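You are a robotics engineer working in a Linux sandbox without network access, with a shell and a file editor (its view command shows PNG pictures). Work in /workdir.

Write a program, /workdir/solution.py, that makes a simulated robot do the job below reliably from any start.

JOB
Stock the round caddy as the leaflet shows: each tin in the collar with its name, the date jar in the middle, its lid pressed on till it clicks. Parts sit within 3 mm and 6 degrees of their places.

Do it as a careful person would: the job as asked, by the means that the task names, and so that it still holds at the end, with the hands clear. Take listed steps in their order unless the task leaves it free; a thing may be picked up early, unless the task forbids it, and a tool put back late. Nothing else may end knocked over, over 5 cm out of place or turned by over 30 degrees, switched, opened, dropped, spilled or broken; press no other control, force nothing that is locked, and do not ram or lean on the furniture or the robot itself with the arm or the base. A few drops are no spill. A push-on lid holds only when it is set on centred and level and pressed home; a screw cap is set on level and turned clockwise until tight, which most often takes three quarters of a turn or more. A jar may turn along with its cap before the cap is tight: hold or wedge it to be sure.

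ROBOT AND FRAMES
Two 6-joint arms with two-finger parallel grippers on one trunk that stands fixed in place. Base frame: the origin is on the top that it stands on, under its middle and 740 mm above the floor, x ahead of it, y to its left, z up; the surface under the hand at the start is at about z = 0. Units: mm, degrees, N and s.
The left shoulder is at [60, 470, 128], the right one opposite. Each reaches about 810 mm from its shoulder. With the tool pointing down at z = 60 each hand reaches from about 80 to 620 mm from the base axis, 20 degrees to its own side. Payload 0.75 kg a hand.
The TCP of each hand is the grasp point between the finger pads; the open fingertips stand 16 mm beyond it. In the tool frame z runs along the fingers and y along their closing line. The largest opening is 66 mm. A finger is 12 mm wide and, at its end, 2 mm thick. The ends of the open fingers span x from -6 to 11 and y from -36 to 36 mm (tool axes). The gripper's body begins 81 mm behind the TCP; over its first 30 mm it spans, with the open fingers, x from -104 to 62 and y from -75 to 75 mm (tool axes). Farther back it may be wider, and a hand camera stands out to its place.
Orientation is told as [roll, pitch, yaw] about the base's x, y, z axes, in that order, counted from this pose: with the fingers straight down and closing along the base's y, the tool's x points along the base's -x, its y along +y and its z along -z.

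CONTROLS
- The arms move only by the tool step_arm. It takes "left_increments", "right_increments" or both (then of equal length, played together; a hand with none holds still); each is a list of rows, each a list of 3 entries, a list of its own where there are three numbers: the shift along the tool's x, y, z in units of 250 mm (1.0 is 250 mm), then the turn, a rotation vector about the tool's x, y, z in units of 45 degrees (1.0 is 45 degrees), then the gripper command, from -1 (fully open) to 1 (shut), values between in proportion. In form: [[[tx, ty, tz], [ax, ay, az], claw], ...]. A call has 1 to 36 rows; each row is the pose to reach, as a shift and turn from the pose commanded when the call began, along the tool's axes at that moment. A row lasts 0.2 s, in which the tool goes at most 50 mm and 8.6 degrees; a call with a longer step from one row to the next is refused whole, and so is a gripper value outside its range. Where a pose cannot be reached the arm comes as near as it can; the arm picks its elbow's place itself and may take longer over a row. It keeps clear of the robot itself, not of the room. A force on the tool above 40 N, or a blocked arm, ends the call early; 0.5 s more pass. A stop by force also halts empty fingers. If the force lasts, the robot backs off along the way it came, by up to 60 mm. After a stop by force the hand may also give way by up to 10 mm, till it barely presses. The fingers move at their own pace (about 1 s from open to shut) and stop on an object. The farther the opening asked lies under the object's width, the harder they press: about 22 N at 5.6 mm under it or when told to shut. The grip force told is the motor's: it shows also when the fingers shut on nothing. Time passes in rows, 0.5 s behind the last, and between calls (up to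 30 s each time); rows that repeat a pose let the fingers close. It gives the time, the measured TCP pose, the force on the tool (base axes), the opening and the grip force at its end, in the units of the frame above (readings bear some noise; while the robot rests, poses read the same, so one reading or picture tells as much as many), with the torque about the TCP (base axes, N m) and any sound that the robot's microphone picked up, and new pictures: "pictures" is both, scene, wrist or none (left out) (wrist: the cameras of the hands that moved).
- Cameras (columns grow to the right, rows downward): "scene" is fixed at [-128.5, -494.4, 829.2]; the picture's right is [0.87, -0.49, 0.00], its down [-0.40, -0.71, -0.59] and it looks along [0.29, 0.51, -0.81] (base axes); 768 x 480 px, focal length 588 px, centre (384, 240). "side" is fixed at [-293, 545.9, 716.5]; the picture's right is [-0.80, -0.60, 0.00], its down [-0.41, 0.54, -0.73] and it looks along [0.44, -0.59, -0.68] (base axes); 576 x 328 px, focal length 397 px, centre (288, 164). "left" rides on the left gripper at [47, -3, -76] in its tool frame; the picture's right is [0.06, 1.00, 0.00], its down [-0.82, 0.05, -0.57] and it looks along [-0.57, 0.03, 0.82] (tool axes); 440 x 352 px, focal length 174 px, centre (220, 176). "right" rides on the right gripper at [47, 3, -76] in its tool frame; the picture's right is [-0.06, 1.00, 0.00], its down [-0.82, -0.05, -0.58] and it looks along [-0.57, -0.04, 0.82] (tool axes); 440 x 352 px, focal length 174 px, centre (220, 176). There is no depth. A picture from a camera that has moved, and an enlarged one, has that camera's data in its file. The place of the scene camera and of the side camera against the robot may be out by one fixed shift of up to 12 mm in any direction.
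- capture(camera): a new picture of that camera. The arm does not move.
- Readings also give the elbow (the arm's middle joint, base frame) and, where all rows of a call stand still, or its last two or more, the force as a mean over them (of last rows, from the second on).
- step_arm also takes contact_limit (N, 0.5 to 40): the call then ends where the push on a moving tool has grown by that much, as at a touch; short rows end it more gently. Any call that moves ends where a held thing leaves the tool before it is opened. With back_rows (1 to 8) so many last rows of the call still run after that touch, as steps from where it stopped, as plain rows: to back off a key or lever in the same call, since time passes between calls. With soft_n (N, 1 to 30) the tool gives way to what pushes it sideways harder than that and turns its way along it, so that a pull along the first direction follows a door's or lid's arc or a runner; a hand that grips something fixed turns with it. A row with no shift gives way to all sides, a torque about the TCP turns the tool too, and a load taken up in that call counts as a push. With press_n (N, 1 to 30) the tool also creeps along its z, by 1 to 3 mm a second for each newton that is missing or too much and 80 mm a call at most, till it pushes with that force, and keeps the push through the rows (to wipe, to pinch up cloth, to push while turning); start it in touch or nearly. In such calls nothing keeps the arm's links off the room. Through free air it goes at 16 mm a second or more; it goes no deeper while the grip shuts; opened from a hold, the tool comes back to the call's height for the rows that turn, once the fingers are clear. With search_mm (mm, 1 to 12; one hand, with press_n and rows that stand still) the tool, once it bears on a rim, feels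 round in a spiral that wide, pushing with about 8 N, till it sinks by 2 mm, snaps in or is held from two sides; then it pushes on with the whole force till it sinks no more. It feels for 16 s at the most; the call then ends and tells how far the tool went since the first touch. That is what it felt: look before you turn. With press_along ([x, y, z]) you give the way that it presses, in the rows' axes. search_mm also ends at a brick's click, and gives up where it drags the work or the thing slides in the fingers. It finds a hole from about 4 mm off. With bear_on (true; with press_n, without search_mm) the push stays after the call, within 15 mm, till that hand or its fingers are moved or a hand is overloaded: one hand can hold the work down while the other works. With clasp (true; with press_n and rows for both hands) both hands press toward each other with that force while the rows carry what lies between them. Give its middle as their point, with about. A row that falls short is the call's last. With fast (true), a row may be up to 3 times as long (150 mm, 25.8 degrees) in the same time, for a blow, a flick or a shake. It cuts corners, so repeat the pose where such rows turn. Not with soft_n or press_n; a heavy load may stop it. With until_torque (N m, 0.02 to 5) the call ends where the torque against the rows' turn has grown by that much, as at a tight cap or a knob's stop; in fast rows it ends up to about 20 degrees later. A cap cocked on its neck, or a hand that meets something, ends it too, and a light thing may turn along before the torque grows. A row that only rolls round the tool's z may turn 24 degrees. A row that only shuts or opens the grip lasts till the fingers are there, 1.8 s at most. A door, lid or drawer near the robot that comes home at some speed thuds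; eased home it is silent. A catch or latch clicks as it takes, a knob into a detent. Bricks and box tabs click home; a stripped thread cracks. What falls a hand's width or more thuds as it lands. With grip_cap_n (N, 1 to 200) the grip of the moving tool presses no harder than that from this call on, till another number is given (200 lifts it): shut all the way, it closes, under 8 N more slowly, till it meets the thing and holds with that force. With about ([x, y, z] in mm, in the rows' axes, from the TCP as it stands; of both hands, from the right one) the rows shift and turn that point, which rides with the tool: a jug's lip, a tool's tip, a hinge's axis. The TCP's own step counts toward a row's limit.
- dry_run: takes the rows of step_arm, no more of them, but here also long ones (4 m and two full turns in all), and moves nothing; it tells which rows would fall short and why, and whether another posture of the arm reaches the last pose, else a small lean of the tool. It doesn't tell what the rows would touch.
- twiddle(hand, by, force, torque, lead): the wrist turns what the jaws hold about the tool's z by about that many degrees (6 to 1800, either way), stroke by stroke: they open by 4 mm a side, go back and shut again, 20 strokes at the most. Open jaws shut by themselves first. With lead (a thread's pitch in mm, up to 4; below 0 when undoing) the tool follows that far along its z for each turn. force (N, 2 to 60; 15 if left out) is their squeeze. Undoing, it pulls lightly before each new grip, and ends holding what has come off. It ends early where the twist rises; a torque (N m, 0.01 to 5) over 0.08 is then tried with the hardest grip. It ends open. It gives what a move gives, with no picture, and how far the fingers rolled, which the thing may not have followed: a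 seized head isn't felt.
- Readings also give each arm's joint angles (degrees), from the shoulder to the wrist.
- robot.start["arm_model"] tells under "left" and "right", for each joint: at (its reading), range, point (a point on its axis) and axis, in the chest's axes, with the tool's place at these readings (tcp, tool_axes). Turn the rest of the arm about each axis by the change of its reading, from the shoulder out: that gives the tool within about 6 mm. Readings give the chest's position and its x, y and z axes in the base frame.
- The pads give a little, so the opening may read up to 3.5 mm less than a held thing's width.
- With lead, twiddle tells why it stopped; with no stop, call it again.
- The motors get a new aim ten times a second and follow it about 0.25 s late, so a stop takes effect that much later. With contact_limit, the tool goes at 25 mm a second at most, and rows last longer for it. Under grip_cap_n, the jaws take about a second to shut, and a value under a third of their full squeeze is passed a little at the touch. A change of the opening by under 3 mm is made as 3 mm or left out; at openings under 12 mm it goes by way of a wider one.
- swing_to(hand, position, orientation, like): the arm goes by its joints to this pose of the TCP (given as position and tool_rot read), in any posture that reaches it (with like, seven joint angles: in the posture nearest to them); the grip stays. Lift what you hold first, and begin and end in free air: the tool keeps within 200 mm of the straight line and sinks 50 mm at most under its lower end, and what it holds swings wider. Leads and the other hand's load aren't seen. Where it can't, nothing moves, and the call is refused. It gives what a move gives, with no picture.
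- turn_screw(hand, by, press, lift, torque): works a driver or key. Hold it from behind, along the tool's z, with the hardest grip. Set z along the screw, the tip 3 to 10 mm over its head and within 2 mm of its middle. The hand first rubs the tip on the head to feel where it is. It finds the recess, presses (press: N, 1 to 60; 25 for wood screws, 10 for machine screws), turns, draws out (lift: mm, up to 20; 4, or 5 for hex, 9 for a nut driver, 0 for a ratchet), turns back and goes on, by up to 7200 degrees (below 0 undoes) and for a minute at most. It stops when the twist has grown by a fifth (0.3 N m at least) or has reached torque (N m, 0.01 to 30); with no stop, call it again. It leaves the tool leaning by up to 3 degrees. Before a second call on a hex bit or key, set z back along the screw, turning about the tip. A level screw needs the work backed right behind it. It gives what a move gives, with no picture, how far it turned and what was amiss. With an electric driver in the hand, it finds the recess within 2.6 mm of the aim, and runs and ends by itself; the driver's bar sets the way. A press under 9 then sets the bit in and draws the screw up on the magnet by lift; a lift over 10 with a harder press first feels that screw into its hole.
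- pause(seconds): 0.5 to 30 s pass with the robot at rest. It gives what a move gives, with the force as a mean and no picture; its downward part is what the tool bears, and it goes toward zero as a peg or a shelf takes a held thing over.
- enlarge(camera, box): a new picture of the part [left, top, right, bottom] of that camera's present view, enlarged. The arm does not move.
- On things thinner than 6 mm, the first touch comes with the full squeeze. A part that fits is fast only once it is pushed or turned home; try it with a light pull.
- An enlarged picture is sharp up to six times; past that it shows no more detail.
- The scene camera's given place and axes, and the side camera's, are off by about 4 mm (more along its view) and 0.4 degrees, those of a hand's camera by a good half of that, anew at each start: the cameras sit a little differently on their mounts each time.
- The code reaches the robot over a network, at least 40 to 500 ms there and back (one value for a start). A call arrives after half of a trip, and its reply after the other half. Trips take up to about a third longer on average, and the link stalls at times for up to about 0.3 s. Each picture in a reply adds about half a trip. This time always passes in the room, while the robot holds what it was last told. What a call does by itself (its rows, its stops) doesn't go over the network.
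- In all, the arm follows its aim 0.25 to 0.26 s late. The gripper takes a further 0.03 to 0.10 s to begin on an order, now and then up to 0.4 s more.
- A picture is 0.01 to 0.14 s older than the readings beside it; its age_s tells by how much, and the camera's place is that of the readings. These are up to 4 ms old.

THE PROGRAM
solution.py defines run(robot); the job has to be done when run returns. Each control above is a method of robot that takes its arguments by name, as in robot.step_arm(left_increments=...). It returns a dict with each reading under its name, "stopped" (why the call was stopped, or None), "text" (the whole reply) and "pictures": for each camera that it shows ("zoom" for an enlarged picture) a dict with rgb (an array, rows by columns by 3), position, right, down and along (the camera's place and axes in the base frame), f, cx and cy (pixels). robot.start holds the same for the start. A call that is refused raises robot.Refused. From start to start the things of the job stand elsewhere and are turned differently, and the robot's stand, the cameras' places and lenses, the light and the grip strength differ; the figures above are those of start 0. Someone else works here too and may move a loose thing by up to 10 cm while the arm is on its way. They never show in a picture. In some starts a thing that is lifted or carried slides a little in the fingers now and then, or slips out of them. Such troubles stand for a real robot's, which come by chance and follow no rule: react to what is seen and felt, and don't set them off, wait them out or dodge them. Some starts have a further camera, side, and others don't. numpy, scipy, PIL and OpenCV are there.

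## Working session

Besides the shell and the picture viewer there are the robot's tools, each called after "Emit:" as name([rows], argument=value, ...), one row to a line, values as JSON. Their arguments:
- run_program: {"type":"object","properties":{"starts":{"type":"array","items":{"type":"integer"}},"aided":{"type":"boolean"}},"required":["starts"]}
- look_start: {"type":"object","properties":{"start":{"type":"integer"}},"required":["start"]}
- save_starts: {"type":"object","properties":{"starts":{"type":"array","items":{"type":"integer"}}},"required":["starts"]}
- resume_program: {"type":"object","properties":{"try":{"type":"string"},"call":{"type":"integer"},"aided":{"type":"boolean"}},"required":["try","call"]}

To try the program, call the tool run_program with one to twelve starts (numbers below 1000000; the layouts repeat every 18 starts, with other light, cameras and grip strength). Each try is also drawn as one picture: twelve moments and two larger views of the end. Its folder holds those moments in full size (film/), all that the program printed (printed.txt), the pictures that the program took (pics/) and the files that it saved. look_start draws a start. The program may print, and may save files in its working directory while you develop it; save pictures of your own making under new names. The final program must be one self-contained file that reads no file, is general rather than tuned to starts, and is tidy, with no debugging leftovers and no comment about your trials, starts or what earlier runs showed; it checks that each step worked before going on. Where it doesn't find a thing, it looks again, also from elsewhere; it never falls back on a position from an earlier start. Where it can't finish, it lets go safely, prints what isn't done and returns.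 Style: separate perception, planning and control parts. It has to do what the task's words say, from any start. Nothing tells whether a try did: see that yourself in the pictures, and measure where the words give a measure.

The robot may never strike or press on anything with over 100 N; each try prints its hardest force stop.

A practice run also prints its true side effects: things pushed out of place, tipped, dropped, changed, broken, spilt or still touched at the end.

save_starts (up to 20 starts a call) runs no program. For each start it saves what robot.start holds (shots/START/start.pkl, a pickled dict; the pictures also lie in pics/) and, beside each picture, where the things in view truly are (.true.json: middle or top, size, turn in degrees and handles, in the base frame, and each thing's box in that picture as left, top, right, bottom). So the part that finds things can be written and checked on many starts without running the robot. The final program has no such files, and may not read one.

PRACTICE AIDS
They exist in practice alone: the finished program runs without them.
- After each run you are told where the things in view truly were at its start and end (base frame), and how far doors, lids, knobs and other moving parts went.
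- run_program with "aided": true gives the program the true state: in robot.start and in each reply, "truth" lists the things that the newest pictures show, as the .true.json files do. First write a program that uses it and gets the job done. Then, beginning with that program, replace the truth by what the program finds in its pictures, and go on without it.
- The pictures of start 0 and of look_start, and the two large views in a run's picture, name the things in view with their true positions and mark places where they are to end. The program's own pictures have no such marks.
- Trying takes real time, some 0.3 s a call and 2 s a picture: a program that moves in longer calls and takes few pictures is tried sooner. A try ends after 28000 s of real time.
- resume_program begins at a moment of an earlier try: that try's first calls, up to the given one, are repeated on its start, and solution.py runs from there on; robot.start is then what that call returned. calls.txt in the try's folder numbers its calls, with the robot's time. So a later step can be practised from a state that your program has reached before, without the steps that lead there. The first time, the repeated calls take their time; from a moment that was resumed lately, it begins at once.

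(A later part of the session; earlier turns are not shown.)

```bash
cd /workdir && ls && wc -l src/*.py && cat src/00_head.py src/10_things.py
```

```text
__pycache__
an1.py
an2.py
ba.pkl
ba.py
build.sh
cal.py
cols.pkl
core.py
crop.py
dev_a.py
dev_b.py
dev_log.py
dev_log_v1.py
dev_step.py
dev_survey.py
kin0.py
lib0.py
mont.py
offl.py
parts.pkl
pics
runs
shots
show.py
solution.py
src
src_v1
start0
summ.sh
sv.py
t_bias.py
t_caddy.py
t_col.py
t_col2.py
t_find.py
t_fit.py
t_fit2.py
t_guard.py
t_guard2.py
t_hand.py
t_hand2.py
t_hand3.py
t_hand4.py
t_hand5.py
t_hand6.py
t_leaf.py
t_lid.py
t_plan.py
t_rings.py
t_route.py
t_seed.py
t_slide.py
t_stiff.py
t_survey.py
t_v.py
t_zoom.py
t_zoom2.py
util.py
v
  174 src/00_head.py
  182 src/10_things.py
  186 src/20_view.py
   61 src/22_caddy.py
  233 src/24_parts.py
  160 src/30_kin.py
  267 src/34_plan.py
  163 src/40_arm.py
   72 src/50_rig.py
  145 src/52_scout.py
  156 src/54_job.py
 1799 total
"""Stock the round caddy in the leaflet's order: date jar, its lid, then the eight tins.

Perception fits edge models of the caddy and the parts to the pictures, planning picks
arm, grasp and route against a clearance model, and control drives the soft joints with
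their friction made up for. Lengths are in mm, angles in radians unless a name says deg.
"""
import itertools
from dataclasses import dataclass
from functools import lru_cache

import cv2
import numpy as np
from scipy import ndimage, sparse
from scipy.optimize import linear_sum_assignment
from scipy.sparse.csgraph import dijkstra
from scipy.spatial.transform import Rotation

# ======================================================================================
# Geometry
# ======================================================================================

DEG = np.pi / 180
UP = np.array([0.0, 0.0, 1.0])
TOOL_DOWN = np.diag([-1.0, 1.0, -1.0])


class Trouble(Exception):
    """A step did not work out; the caller may look again and retry."""


def unit(v):
    v = np.asarray(v, float)
    return v / np.maximum(np.linalg.norm(v, axis=-1, keepdims=True), 1e-12)


def norm(v):
    return float(np.linalg.norm(v))


def wrap(angle):
    return (angle + np.pi) % (2 * np.pi) - np.pi


def angle_between(a, b):
    return float(np.arccos(np.clip(unit(a) @ unit(b), -1, 1)))


def rot_z(a):
    c, s = np.cos(a), np.sin(a)
    return np.array([[c, -s, 0], [s, c, 0], [0, 0, 1.0]])


def rot_y(a):
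    c, s = np.cos(a), np.sin(a)
    return np.array([[c, 0, s], [0, 1.0, 0], [-s, 0, c]])


def rot_vec(v):
    return cv2.Rodrigues(np.asarray(v, float))[0]


def vec_of(rotation):
    return Rotation.from_matrix(rotation).as_rotvec()


def swing(a, b):
    """The shortest rotation that takes direction a to direction b."""
    axis = np.cross(a, b)
    if norm(axis) < 1e-9:
        axis = np.cross(a, [1.0, 0.1, 0.0])
    return rot_vec(unit(axis) * angle_between(a, b))


def heading(a):
    """Level unit vectors at the angles a."""
    a = np.asarray(a, float)
    return np.stack([np.cos(a), np.sin(a), np.zeros_like(a)], -1)


def around(count, phase=0.0):
    return heading(phase + np.arange(count) * 2 * np.pi / count)


def level_grid(reach, step, heights=(0.0,)):
    """Shifts on a level grid within a circle."""
    ticks = np.arange(-int(reach / step), int(reach / step) + 1) * step
    grid = np.array(list(itertools.product(ticks, ticks, heights)), float)
    return grid[np.hypot(grid[:, 0], grid[:, 1]) <= reach + 0.3 * step]


class Pose:
    """A rigid frame: its axes as the columns of R, its origin p."""

    def __init__(self, R=None, p=(0, 0, 0)):
        self.R = np.eye(3) if R is None else np.asarray(R, float)
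        self.p = np.asarray(p, float)

    def __matmul__(self, other):
        return Pose(self.R @ other.R, self.R @ other.p + self.p)

    @property
    def axis(self):
        return self.R[:, 2]

    @property
    def lean(self):
        return angle_between(self.axis, UP)

    @property
    def yaw(self):
        return float(np.arctan2(self.R[1, 0], self.R[0, 0]))

    def inverse(self):
        return Pose(self.R.T, -self.R.T @ self.p)

    def to_world(self, points):
        return np.asarray(points, float) @ self.R.T + self.p

    def to_local(self, points):
        return (np.asarray(points, float) - self.p) @ self.R

    def shifted(self, shift):
        return Pose(self.R, self.p + shift)

    def turned(self, rotation, about=None):
        about = self.p if about is None else about
        return Pose(rotation @ self.R, about + rotation @ (self.p - about))

    def minus(self, other):
        """Turn (as a rotation vector) and shift that take the other pose to this one."""
        return np.r_[vec_of(self.R @ other.R.T), self.p - other.p]


@dataclass
class Cylinder:
    """A solid cylinder along the z axis of its pose."""
    pose: Pose
    radius: float
    low: float
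    high: float

    def distance(self, points):
        local = self.pose.to_local(points)
        out = np.hypot(local[..., 0], local[..., 1]) - self.radius
        over = np.maximum(self.low - local[..., 2], local[..., 2] - self.high)
        return np.hypot(np.maximum(out, 0), np.maximum(over, 0)) + np.minimum(np.maximum(out, over), 0)

    def hides(self, points, eye, grow=0.0):
        """Which of the points lie behind this cylinder as seen from the eye."""
        start = self.pose.to_local(points)
        ray = self.pose.to_local(eye) - start
        a = ray[:, 0] ** 2 + ray[:, 1] ** 2 + 1e-9
        b = start[:, 0] * ray[:, 0] + start[:, 1] * ray[:, 1]
        root = b * b - a * (start[:, 0] ** 2 + start[:, 1] ** 2 - (self.radius + grow) ** 2)
        half = np.sqrt(np.maximum(root, 0))
        rise = np.where(np.abs(ray[:, 2]) < 1e-6, 1e-6, ray[:, 2])
        ends = (np.array([[self.low - grow], [self.high + grow]]) - start[:, 2]) / rise
        enter = np.maximum(np.maximum((-b - half) / a, ends.min(0)), 0)
        leave = np.minimum(np.minimum((-b + half) / a, ends.max(0)), 1)
        return (root > 0) & (enter < leave)


def hidden(cylinders, points, eye, grow=0.0):
    behind = np.zeros(len(points), bool)
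    for cylinder in cylinders:
        behind |= cylinder.hides(points, eye, grow)
    return behind


def nearest(solids, points):
    """How far each point is from the nearest of the solids."""
    return np.min([solid.distance(points) for solid in solids], 0)


# ======================================================================================
# What the things and the hand look like
# ======================================================================================

PLATE_RADIUS, PLATE_TOP, COLLAR_TOP, COLLAR_RING = 138.0, 20.0, 32.0, 82.0
RED_DOT = np.array([-125.0, 0.0, PLATE_TOP])
BOARD_TOP = 10.0
LID_PLUG = 6.0
JAR, LID = "date jar", "date jar lid"
# The collars' names anticlockwise from the red dot, as the leaflet shows them from above.
COLLAR_NAMES = ["sesame", "coconut", "cardamom", "ghee", "pumpkin seed", "cashew", "pistachio", "walnut"]
LEAFLET_ORDER = [JAR, LID, "pistachio", "cashew", "pumpkin seed", "ghee",
                 "cardamom", "coconut", "sesame", "walnut"]
COLLARS = {**dict(zip(COLLAR_NAMES, COLLAR_RING * around(8, 202.5 * DEG))), JAR: np.zeros(3)}


def circle_edges(centre, radius, outward, count):
    """Points of a level circle, with tangents that have the side 'outward' (+1, -1) on their right."""
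    spokes = around(count, 0.5 * np.pi / count)
    return np.asarray(centre) + radius * spokes, outward * np.cross(UP, spokes)


class TurnedShape:
    """A solid of revolution over its frame's origin, made of drums (radius, low, high).

    Rings (radius, height) are the edges that show on its top, on its side and inside its mouth.
    """
    signed = False

    def __init__(self, drums, top_rings, side_rings, inner_rings, grip_height):
        self.drums = [Cylinder(Pose(), *drum) for drum in drums]
        self.grip_height, self.grip_width = grip_height, 2 * self.drums[-1].radius
        self.skin = np.vstack([d.radius * around(16) + z * UP for d in self.drums for z in (d.low, d.high)])
        self.radius, self.height = max(d.radius for d in self.drums), self.drums[-1].high
        self.top_rings = top_rings
        rings = [(circle_edges(z * UP, r, 1, int(1.5 * r)), wall)
                 for wall, group in ((0, top_rings), (1, side_rings), (-1, inner_rings)) for r, z in group]
        self.points, self.tangents = (np.vstack([ring[k] for ring, _ in rings]) for k in (0, 1))
        self.walls = np.concatenate([np.full(len(ring[0]), wall) for ring, wall in rings])

    def solids(self, pose):
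        return [Cylinder(pose, d.radius, d.low, d.high) for d in self.drums]

    def edges(self, eye):
        """The rings' points and the drums' outlines, except where they are hidden or run together."""
        sight = unit(eye - self.points)
        facing = self.walls * (sight * unit(self.points * [1, 1, 0])).sum(1)
        apart = (self.walls == 0) | (facing * np.minimum(self.height - self.points[:, 2], 15) > 0.9) | (sight[:, 2] < 0)
        points, tangents, inner = [self.points[apart]], [self.tangents[apart]], self.walls[apart] < 0
        bearing, away = np.arctan2(eye[1], eye[0]), np.hypot(eye[0], eye[1])
        for drum in self.drums:
            if away > 1.3 * drum.radius:
                heights = np.arange(drum.low + 2, drum.high - 1, 4.5)
                for side in (-1, 1):
                    rim = drum.radius * heading(bearing + side * np.arccos(drum.radius / away))
                    points.append(rim + np.outer(heights, UP))
                    tangents.append(np.tile(UP, (len(heights), 1)))
        points, tangents = np.vstack(points), np.vstack(tangents)
        seen = ~hidden(self.drums, points, eye, -0.8)
        seen[np.nonzero(inner)[0]] = sight[apart][inner, 2] > 0.25
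        return points[seen], tangents[seen]

    def resting(self, axis, place, floor):
        """Its pose with this axis, its middle over the place, and its lowest point on the floor."""
        across = np.hypot(axis[0], axis[1])
        lowest = min(z * axis[2] - d.radius * across for d in self.drums for z in (d.low, d.high))
        return Pose(swing(UP, axis), np.r_[(place - 0.5 * self.height * axis)[:2], floor - lowest])

    def middle(self, pose):
        return pose.to_world(0.5 * self.height * UP)

    def top(self, pose):
        return pose.to_world(self.height * UP)


TIN_SHAPE = TurnedShape([(25, 0, 46)], [(24.9, 45.2), (20, 46)], [(24.9, 37.6), (25, 0.8)], [(20, 44.2)], 36.0)
JAR_SHAPE = TurnedShape([(29, 0, 66)], [(29, 65.7), (26.3, 65.8)], [(28.9, 60.7), (28.8, 0.8)], [(26.3, 61)], 56.0)
LID_SHAPE = TurnedShape([(25, 0, LID_PLUG), (29, LID_PLUG, 12.5), (8.2, 12.5, 23), (12.9, 23, 33)],
                        [(28.9, 12.1), (12.7, 32.8)], [(28.9, 6.7), (13, 23.6)], [], 31.5)
SHAPES = {name: {JAR: JAR_SHAPE, LID: LID_SHAPE}.get(name, TIN_SHAPE) for name in LEAFLET_ORDER}
# Where each part belongs, in the caddy's frame.
SEATS = {name: Pose(p=centre + PLATE_TOP * UP) for name, centre in COLLARS.items()}
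SEATS[LID] = SEATS[JAR].shifted((JAR_SHAPE.height - LID_PLUG) * UP)
# Each tin's paint: logarithms of red to green and of green to blue, and of its brightness.
TIN_PAINTS = {"pistachio": (0.43, -0.40, 4.6), "cashew": (-0.19, -0.33, 4.55), "pumpkin seed": (-0.33, 0.45, 4.45),
              "ghee": (0.24, 0.97, 4.65), "cardamom": (0.08, 0.08, 4.05), "coconut": (0.06, 0.08, 5.1),
              "sesame": (0.89, 0.14, 4.25), "walnut": (0.37, 0.35, 4.3)}
PAINT_SCATTER = np.array([0.09, 0.14, 0.28])


class CaddyShape:
    """The caddy's edges between wood and not wood; the latter lies right of each tangent."""
    signed = True

    def __init__(self, seated=()):
        rims, labels = [], []
        for name, centre in COLLARS.items():
            bore = SHAPES[name].radius + 1
            rims.append(circle_edges(centre + COLLAR_TOP * UP, bore + 3, -1, 32))
            rims.append(circle_edges(centre + (COLLAR_TOP - 1.4) * UP, bore, 1, 32))
        for out in around(8, 22.5 * DEG):
            centre, side = 122.6 * out + (PLATE_TOP + 0.6) * UP, np.cross(UP, out)
            for sign in (-1, 1):
                for across, along, count in ((8.6 * out, 25 * side, 9), (27.2 * side, 6 * out, 4)):
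                    points = centre + sign * across + np.outer(np.linspace(-1, 1, count), along)
                    labels.append((points, np.tile(-sign * np.cross(UP, unit(across)), (count, 1))))
        self.rims, self.labels = ([np.vstack(part) for part in zip(*edges)] for edges in (rims, labels))
        self.plate = circle_edges((PLATE_TOP - 0.7) * UP, PLATE_RADIUS, 1, 96)
        self.collars = [Cylinder(SEATS[name], SHAPES[name].radius + 5, 0, COLLAR_TOP + 1 - PLATE_TOP) for name in COLLARS]
        self.contents = [solid for name in seated for solid in SHAPES[name].solids(SEATS[name])]

    def edges(self, eye):
        far = ((eye - self.plate[0])[:, :2] * self.plate[0][:, :2]).sum(1) < 0
        low = [np.vstack([a, b[far]]) for a, b in zip(self.labels, self.plate)]
        seen = ~hidden(self.collars, low[0], eye)
        points, tangents = (np.vstack([a, b[seen]]) for a, b in zip(self.rims, low))
        seen = ~hidden(self.contents, points, eye, 1.5)
        return points[seen], tangents[seen]


class Leaflet:
    """The leaning sheet on its stand; the origin is the middle of its lower edge."""
    signed = False
    WIDTH, LENGTH, SLOPE = 420.0, 297.0, rot_y(28 * DEG)[:, 2]

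    def __init__(self, pose=None):
        self.pose = pose

    def edges(self, eye):
        side = np.array([0.0, 1.0, 0.0])
        across = np.outer(np.linspace(-0.5, 0.5, 40), self.WIDTH * side)
        up = np.outer(np.linspace(0, 1, 30), self.LENGTH * self.SLOPE)
        points = np.vstack([across, across + up[-1], up + across[0], up + across[-1]]) + 2 * UP
        return points, np.vstack([np.tile(side, (80, 1)), np.tile(self.SLOPE, (60, 1))])

    def distance(self, points):
        x, y, z = np.moveaxis(self.pose.to_local(points), -1, 0)
        face = np.maximum(z * self.SLOPE[0] - x * self.SLOPE[2], z - self.LENGTH * self.SLOPE[2])
        return np.maximum(face, np.abs(y) - self.WIDTH / 2)


FULL_OPENING = 66.0
# Cross-sections of a finger: tool z, x from, x to, and y from, y to beyond half the opening.
FINGER_SECTIONS = np.array([[16, -4, 7, 0, 2], [8, -6, 9, 0.3, 5], [0, -8, 11, 0.5, 8], [-8, -11, 13, 0.8, 11],
                            [-16, -13, 15, 1, 13.5], [-26, -17, 18, 1.5, 17], [-36, -20, 21, 2, 20],
                            [-46, -24, 27, 2.2, 22], [-56, -27, 31, 2.5, 23], [-72, -22, 23, 2.5, 23]])


def box_points(*sides):
    """A grid of points in a box; each side is given as (from, to, number of points)."""
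    return np.array(list(itertools.product(*(np.linspace(*side) for side in sides))))


# The hand behind the fingers: its camera, the fingers' rail, the bracket opposite the camera, the wrist.
HAND_BODY = np.vstack([box_points((33, 62, 3), (-17, 17, 3), (-92, -63, 2)),
                       box_points((-35, 30, 4), (-75, 75, 9), (-70, -70, 1)),
                       box_points((-110, -50, 4), (-28, 28, 4), (-140, -88, 2)),
                       box_points((-45, 45, 2), (-45, 45, 2), (-200, -110, 3))])


def finger_points(side, opening):
    """Points on one finger's outline in the tool frame."""
    return np.array([[x, side * (opening / 2 + y), z] for z, x0, x1, y0, y1 in FINGER_SECTIONS
                     for x in (x0, (x0 + x1) / 2, x1) for y in (y0, y1)])


def hand_points(opening):
    return np.vstack([finger_points(-1, opening), finger_points(1, opening), HAND_BODY])


class FingerGap:
    """The two fingers' inner edges as the hand's camera sees them, in the tool frame."""
    signed = False

    def __init__(self, opening):
        edge = np.linspace([-3.8, opening / 2, 10.0], [-11.0, opening / 2, -40.0], 30)
        self.points = np.vstack([edge, edge * [1, -1, 1]])
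        self.tangents = np.tile(unit(edge[-1] - edge[0]), (60, 1))

    def edges(self, eye):
        return self.points, self.tangents
```

```bash
cd /workdir && cat src/50_rig.py src/52_scout.py src/54_job.py
```

```text
SIDES = {"left": -1, "right": 1}  # the way each arm's bearing counts toward the middle
PARKED = (-15, 230, 215)


@dataclass
class Load:
    """A part in the fingers."""
    name: str
    move: Move
    taken: Pose  # the part in the tool's frame, as it was taken
    hold: Pose   # and as it was last seen

    @property
    def shape(self):
        return SHAPES[self.name]


class Rig:
    """Both arms, of which one works at a time while the other one is parked."""

    def __init__(self, robot):
        self.robot, start = robot, robot.start
        self.chains = {side: Chain(start, side) for side in SIDES}
        mounts = {side: told_pose(start, side).inverse() @ camera_pose(start["pictures"][side]) for side in SIDES}
        self.calibration = Calibration(self.chains, mounts)
        self.arms = {side: Arm(robot, side, self.chains[side], self.calibration) for side in SIDES}
        self.room = Room(self.chains, self.calibration)
        self.arm = None
        self.load = None

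    def station(self, bearing, radius, height, lean_x=0, lean_y=0, spin=0):
        """A pose for the working hand from its inward bearing, radius, height, lean and spin (degrees)."""
        values = [SIDES[self.arm.side] * bearing * DEG, radius, height, lean_x * DEG, lean_y * DEG, spin * DEG]
        return within_reach(self.arm.chain, from_arm_frame(self.arm.chain, values))

    def bearing_of(self, point):
        """Inward bearing (degrees) and radius of a point, from the working arm's shoulder."""
        bearing, radius = arm_frame(self.arm.chain, Pose(TOOL_DOWN, point))[:2]
        return SIDES[self.arm.side] * bearing / DEG, radius

    def travel(self, goal):
        arm, load, body = self.arm, self.load, hand_points(self.arm.opening)
        if load:
            body = np.vstack([body, load.hold.to_world(load.shape.skin)])
        arm.follow(plan_route(arm.chain, self.room.solids(), arm.pose, goal, body, bool(load)))

    def rise(self, height, step_mm=6.0, free=True):
        self.arm.move_straight(within_reach(self.arm.chain, self.arm.pose.shifted(height * UP)), step_mm, free)

    def use(self, side):
        """Turns to the arm of this side, once the other one is out of its way."""
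        if self.arm and self.arm.side != side:
            self.park()
        self.arm = self.arms[side]
        return self.arm

    def park(self):
        self.travel(self.station(*PARKED))

    def park_both(self):
        for self.arm in self.arms.values():
            self.arm.swing_to(self.arm.pose.shifted(10 * UP))
            self.park()

    def look_from(self, stations):
        shots = []
        for values in stations:
            self.travel(self.station(*values))
            shots.append(self.arm.shoot())
        return shots


# ======================================================================================
# Control: looking
# ======================================================================================

# Inward bearing (degrees), radius, height and lean of the hand for looking the table over.
SURVEY = [(bearing, radius, 215, 0, 8) for bearing, radius in
          ((62, 420), (40, 440), (15, 400), (12, 290), (45, 300), (76, 290), (78, 175), (38, 175), (-4, 175))]
TABLE_HALF = (360, 600)


class Scout:
    """Takes the pictures that perception needs, and keeps the room's model up to date."""

    def __init__(self, rig):
        self.rig, self.room, self.calibration = rig, rig.room, rig.calibration

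    def views(self, shots):
        return [self.calibration.view(shot) for shot in shots]

    # ---- the caddy ----

    def sights_of_table(self):
        """Views of the table, from the fixed cameras first, each with how far (degrees) it may be turned."""
        robot = self.rig.robot
        names = [name for name in ("scene", "side") if name in robot.start["pictures"]]
        yield from ((View(robot.start["pictures"][name]), 0) for name in names)
        yield from ((View(robot.capture(camera=name)["pictures"][name]), 0) for name in names)
        for station, side in itertools.product(SURVEY[:3], SIDES):
            self.rig.use(side)
            yield self.views(self.rig.look_from([station]))[0], 5

    def locate_caddy(self):
        for view, doubt_deg in self.sights_of_table():
            fit = find_caddy(view, doubt_deg)
            if fit:
                return self.calibration.reset_caddy(fit.pose)
        raise Trouble("the caddy is nowhere to be seen")

    def caddy_stations(self):
        (bearing, away), aside = self.rig.bearing_of(self.room.caddy.p), 6 * SIDES[self.rig.arm.side]
        return [(bearing, min(away - 70, 500), 190), (bearing - aside, min(away - 30, 515), 170, 0, 0, -50),
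                (bearing + aside, min(away - 30, 515), 170, 0, 0, 50), (bearing, min(away - 90, 560), 165, 0, -20),
                (bearing, min(away - 10, 470), 180, 12, 12)]

    def calibrate(self):
        """Looks at the caddy from several postures, which tells where the hand truly is."""
        shots, looks, side = [], self.calibration.looks, self.rig.arm.side
        for station in 2 * self.caddy_stations():
            shots += self.rig.look_from([station])
            view, doubts = self.calibration.view(shots[-1]), (16, 0, (-3, 0, 3)) if looks[side] else (40, 5, range(-9, 10, 3))
            fit = track_caddy(view, CaddyShape(), self.room.caddy, (), *doubts)
            if fit:
                self.calibration.learn(side, shots[-1].q, view.pose, fit)
            if len(shots) >= 5 and looks[side] >= 4:
                return shots
        raise Trouble(f"the {side} hand's camera does not make out the caddy")

    def face_caddy(self, views):
        """Settles by the red dot which collar is which."""
        turns = [round(wrap(pose.yaw - self.room.caddy.yaw) / (45 * DEG)) % 8
                 for pose in (face_red_dot(view, self.room.caddy) for view in views) if pose]
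        if turns:
            self.calibration.turn_caddy(np.bincount(turns).argmax() * 45 * DEG)
        return bool(turns)

    def check_caddy(self, shot, hiders):
        """The caddy's pose as this shot from close by shows it."""
        view, shape = self.calibration.view(shot), CaddyShape(self.room.seated)
        start = scan([view], shape, [self.room.caddy], level_grid(6, 1.0), 1.0, hiders)[0][1]
        fit = refine([view], shape, start, spread(0.4, 0.6, 3, 1.5), (2.5, 2, 1.5, 1.2, 1), hiders)
        if fit.support < 0.45 or fit.count < 30:
            raise Trouble("the caddy is not where it was")
        self.calibration.loosen_caddy(0.7, 0.2 * DEG)
        self.calibration.learn(shot.side, shot.q, view.pose, fit)
        return self.calibration.camera(shot.side, shot.q) @ view.pose.inverse() @ fit.pose

    # ---- the table as a whole ----

    def get_bearings(self):
        """Finds the caddy, the leaflet, the parts and the bare spots, and calibrates both arms on the way."""
        self.locate_caddy()
        shots = []
        for side in sorted(SIDES, key=lambda side: side != self.rig.arm.side):
            self.rig.use(side)
            shots += self.calibrate() + self.rig.look_from(SURVEY)
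            self.calibration.learn_fingers(shots[-len(SURVEY):])
        views = self.views(shots)
        if not self.face_caddy(views):
            raise Trouble("the caddy's red dot is nowhere to be seen")
        self.room.leaflet = find_leaflet(views, self.room.caddy)
        self.room.bare_spots = bare_table(views, self.room.fixed)
        self.note_parts(views, WORK_CENTRE, TABLE_HALF)

    # ---- the parts ----

    def note_parts(self, views, centre, half, more=()):
        """Takes down where the views show loose parts."""
        loose = [name for name in LEAFLET_ORDER if name not in self.room.seated]
        taken = [Cylinder(self.room.caddy, PLATE_RADIUS, 0, 130)] + self.room.fixed
        self.room.parts.update(find_parts(views, centre, half, loose, taken, self.room.parts))

    def stations_round(self, place):
        bearing, radius = self.rig.bearing_of(place)
        aside = 85 / max(radius, 200) / DEG
        return [(np.clip(bearing + turn, -25, 95), np.clip(radius + out, 175, 500), 205, 0, 8)
                for turn, out in ((0, 20), (-aside, -50), (0, -130), (aside, -50))]

    def search(self, name, place):
        """Looks for a part round a place, and then over the whole table."""
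        self.room.parts.pop(name, None)
        self.rig.use(nearest_side(self.rig.chains, place))
        views = self.views(self.rig.look_from(self.stations_round(place)))
        self.note_parts(views, place, (200, 200))
        for side in sorted(SIDES, key=lambda side: side != self.rig.arm.side):
            if name not in self.room.parts:
                self.rig.use(side)
                views += self.views(self.rig.look_from(SURVEY))
                self.note_parts(views, WORK_CENTRE, TABLE_HALF)
        if name not in self.room.parts:
            raise Trouble(f"the {name} is nowhere to be seen")

    def confirm(self, name, doubt_mm):
        """Sees to it that a loose part still stands as noted, and takes its place down more exactly."""
        others = self.room.part_solids((self.room.seated | set(self.room.parts)) - {name})
        found = sight(self.views([self.rig.arm.shoot()]), SHAPES[name], [self.room.parts[name]], doubt_mm, others, 1.0)
        if found is None or found.mismatch(name) > WORST_MISMATCH + 1:
            raise Trouble(f"the {name} is not where it was")
        self.room.parts[name] = stood_up(found.shape, found.pose)

    def check_hold(self, shot):
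        load = self.rig.load
        found = find_in_hand(self.calibration.view(shot, from_tool=True), load.shape,
                             [load.taken, load.hold], -UP @ self.rig.arm.pose.R)
        if found.agreement < 0.28 or shot.opening < load.shape.grip_width - 12:
            raise Trouble(f"the {load.name} does not sit between the fingers")
        load.hold = found.pose

    def sees_seated(self, name, shots):
        """Whether the shots show the part in its seat."""
        shape, others = SHAPES[name], self.room.part_solids(self.room.seated - {name, JAR if name == LID else name})
        seat = [self.room.seat(name, self.check_caddy(shot, shape.solids(self.room.seat(name)))) for shot in shots][-1]
        found = sight(self.views(shots), shape, [seat], 4, others)
        return bool(found) and sits_at(found, seat)


# ======================================================================================
# Control: the job
# ======================================================================================

TRIES = 10
# Where a part is offered to its seat, one after the other, while it stays standing on the rim.
# x points to the arm's shoulder: a soft arm drifts a little outward as it goes down.
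OFFERS = np.vstack([np.zeros(3), 1.5 * around(4), 3.0 * around(8)]) + [0.8, 0, 0]


class Job:
    """Picks each part up and seats it, and looks again after whatever did not work out."""

    def __init__(self, robot):
        self.rig = Rig(robot)
        self.room, self.scout = self.rig.room, Scout(self.rig)
        self.planner = Planner(self.rig.chains, self.room)

    # ---- picking up ----

    def close_in(self, name, move):
        """Centres the open fingers just before the part; gives the pose for the grasp."""
        def grasp():
            return spun(self.room.parts[name], move.spin) @ move.grasp

        arm = self.rig.use(move.side)
        arm.set_opening(open_for(SHAPES[name]))
        self.rig.travel(within_reach(arm.chain, backed(grasp(), LOOK_BACK)))
        self.scout.confirm(name, 9)
        for _ in range(3):
            arm.reach(backed(grasp(), NEAR_BACK), within_mm=1.6)
            self.scout.confirm(name, 5)
            if norm(arm.pose.to_local(grasp().p)[:2] * [0.5, 1]) < 1.5:
                break
        return grasp()

    def pick_up(self, name):
        move = self.planner.plan_move(name)
        grasp, arm = self.close_in(name, move), self.rig.arm
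        self.planner.shunned.append(grasp)
        arm.move_straight(grasp, 5, free=False)
        if norm(arm.pose.p - grasp.p) > 7:
            raise Trouble(f"the fingers do not get round the {name}")
        arm.set_opening(0)
        if abs(arm.opening + 1.5 - SHAPES[name].grip_width) > 4:
            raise Trouble(f"the fingers did not shut on the {name}")
        self.planner.shunned.pop()
        hold = squared(arm.pose.inverse() @ self.room.parts.pop(name))
        self.rig.load = Load(name, move, hold, hold)
        self.rig.rise(18, 5)

    # ---- putting down ----

    def carry_to(self, target, height):
        arm, load = self.rig.arm, self.rig.load
        cost, spin = self.planner.best_put(arm.chain, self.room.solids(), load.shape, target, load.hold.inverse())
        if cost >= IMPOSSIBLE:
            raise Trouble(f"there is no way to put the {load.name} down")
        self.rig.travel(spun(target.shifted(height * UP), spin) @ load.hold.inverse())

    def line_up(self, offset):
        """Brings the held part upright to this offset from its seat; gives the seat."""
        arm, load = self.rig.arm, self.rig.load
        for _ in range(7):
            shot = arm.shoot()
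            self.scout.check_hold(shot)
            seat = self.room.seat(load.name, self.scout.check_caddy(shot, load.shape.solids(arm.pose @ load.hold)))
            part = arm.pose @ load.hold
            miss = part.p - seat.p - offset
            if norm(miss[:2]) < 0.8 and abs(miss[2]) < 2.5 and part.lean < 1.2 * DEG:
                break
            arm.reach(tool_for(arm.pose, load.hold, seat.shifted(offset)), 4, 0.6)
        return seat

    def lower_onto(self, target):
        """Lowers the held part till it stands; gives how far it stays over the target."""
        arm, hold = self.rig.arm, self.rig.load.hold
        arm.move_straight(tool_for(arm.pose, hold, target.shifted(-2 * UP)), 3, free=False)
        return (arm.pose @ hold).p[2] - target.p[2]

    def let_go(self, target):
        arm, load = self.rig.arm, self.rig.load
        arm.relax()
        arm.set_opening(loosened(load.shape))
        self.rig.load, self.room.parts[load.name] = None, target
        self.rig.rise(42, 7)

    def set_aside(self, spot):
        arm, load = self.rig.arm, self.rig.load
        self.carry_to(spot, 16)
        self.scout.check_hold(arm.shoot())
        arm.reach(tool_for(arm.pose, load.hold, spot.shifted(8 * UP)), 4)
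        self.lower_onto(spot)
        self.let_go(spot)

    def offer(self, offset, depth):
        """Lowers the load at this offset from its seat, and presses if it is the lid; gives whether it went home."""
        arm = self.rig.arm
        seat = self.line_up(offset + (depth + 6) * UP)
        arm.sounds.clear()
        home = self.lower_onto(seat.shifted(offset)) < 6
        if home and self.rig.load.name == LID:
            arm.press()
            home = arm.heard_snap
        if not home:
            arm.relax()
            self.rig.rise(seat.p[2] + depth + 6 - (arm.pose @ self.rig.load.hold).p[2], 4, free=False)
        return home

    def seat_load(self):
        name, arm = self.rig.load.name, self.rig.arm
        depth = LID_PLUG if name == LID else COLLAR_TOP - PLATE_TOP
        self.carry_to(self.room.seat(name), depth + 16)
        inward = rot_z(arm.q[0] + np.pi)
        if not any(self.offer(inward @ offset, depth) for offset in OFFERS):
            raise Trouble(f"the {name} does not go down into its place")
        self.let_go(self.room.seat(name))
        if not self.scout.sees_seated(name, [arm.shoot()]):
            print("NOT SEEN SEATED", name)
        self.room.seated.add(name)
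        del self.room.parts[name]

    # ---- the whole job ----

    def recover(self, name):
        """Gets the hand clear after a trouble, and finds out how things stand."""
        rig, arm = self.rig, self.rig.arm
        place = self.room.parts[name].p if name in self.room.parts else arm.pose.p
        if rig.load and abs(arm.opening + 1.5 - rig.load.shape.grip_width) > 6:
            rig.load = None
        if not rig.load and arm.opening > 10:
            arm.set_opening(max(arm.opening + 6, FULL_OPENING * (1 - arm.claw) / 2))
        arm.move_straight(within_reach(arm.chain, arm.pose.shifted(20 * UP) if rig.load else backed(arm.pose, 40)), free=False)
        arm.swing_to(within_reach(arm.chain, arm.pose.shifted(8 * UP)))
        if not rig.load:
            arm.set_opening(FULL_OPENING)
            self.scout.search(name, place * [1, 1, 0])

    def stock(self, name):
        upset = name not in self.room.parts
        for _ in range(TRIES):
            try:
                if upset:
                    self.recover(name)
                upset = False
                if not self.rig.load:
                    self.pick_up(name)
                self.scout.check_hold(self.rig.arm.shoot())
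                if self.rig.load.move.final:
                    return self.seat_load()
                self.set_aside(self.rig.load.move.target)
            except Trouble as trouble:
                print(f"Looking again: {trouble}.")
                upset = True
        raise Trouble(f"the {name} could not be put in its place")
```

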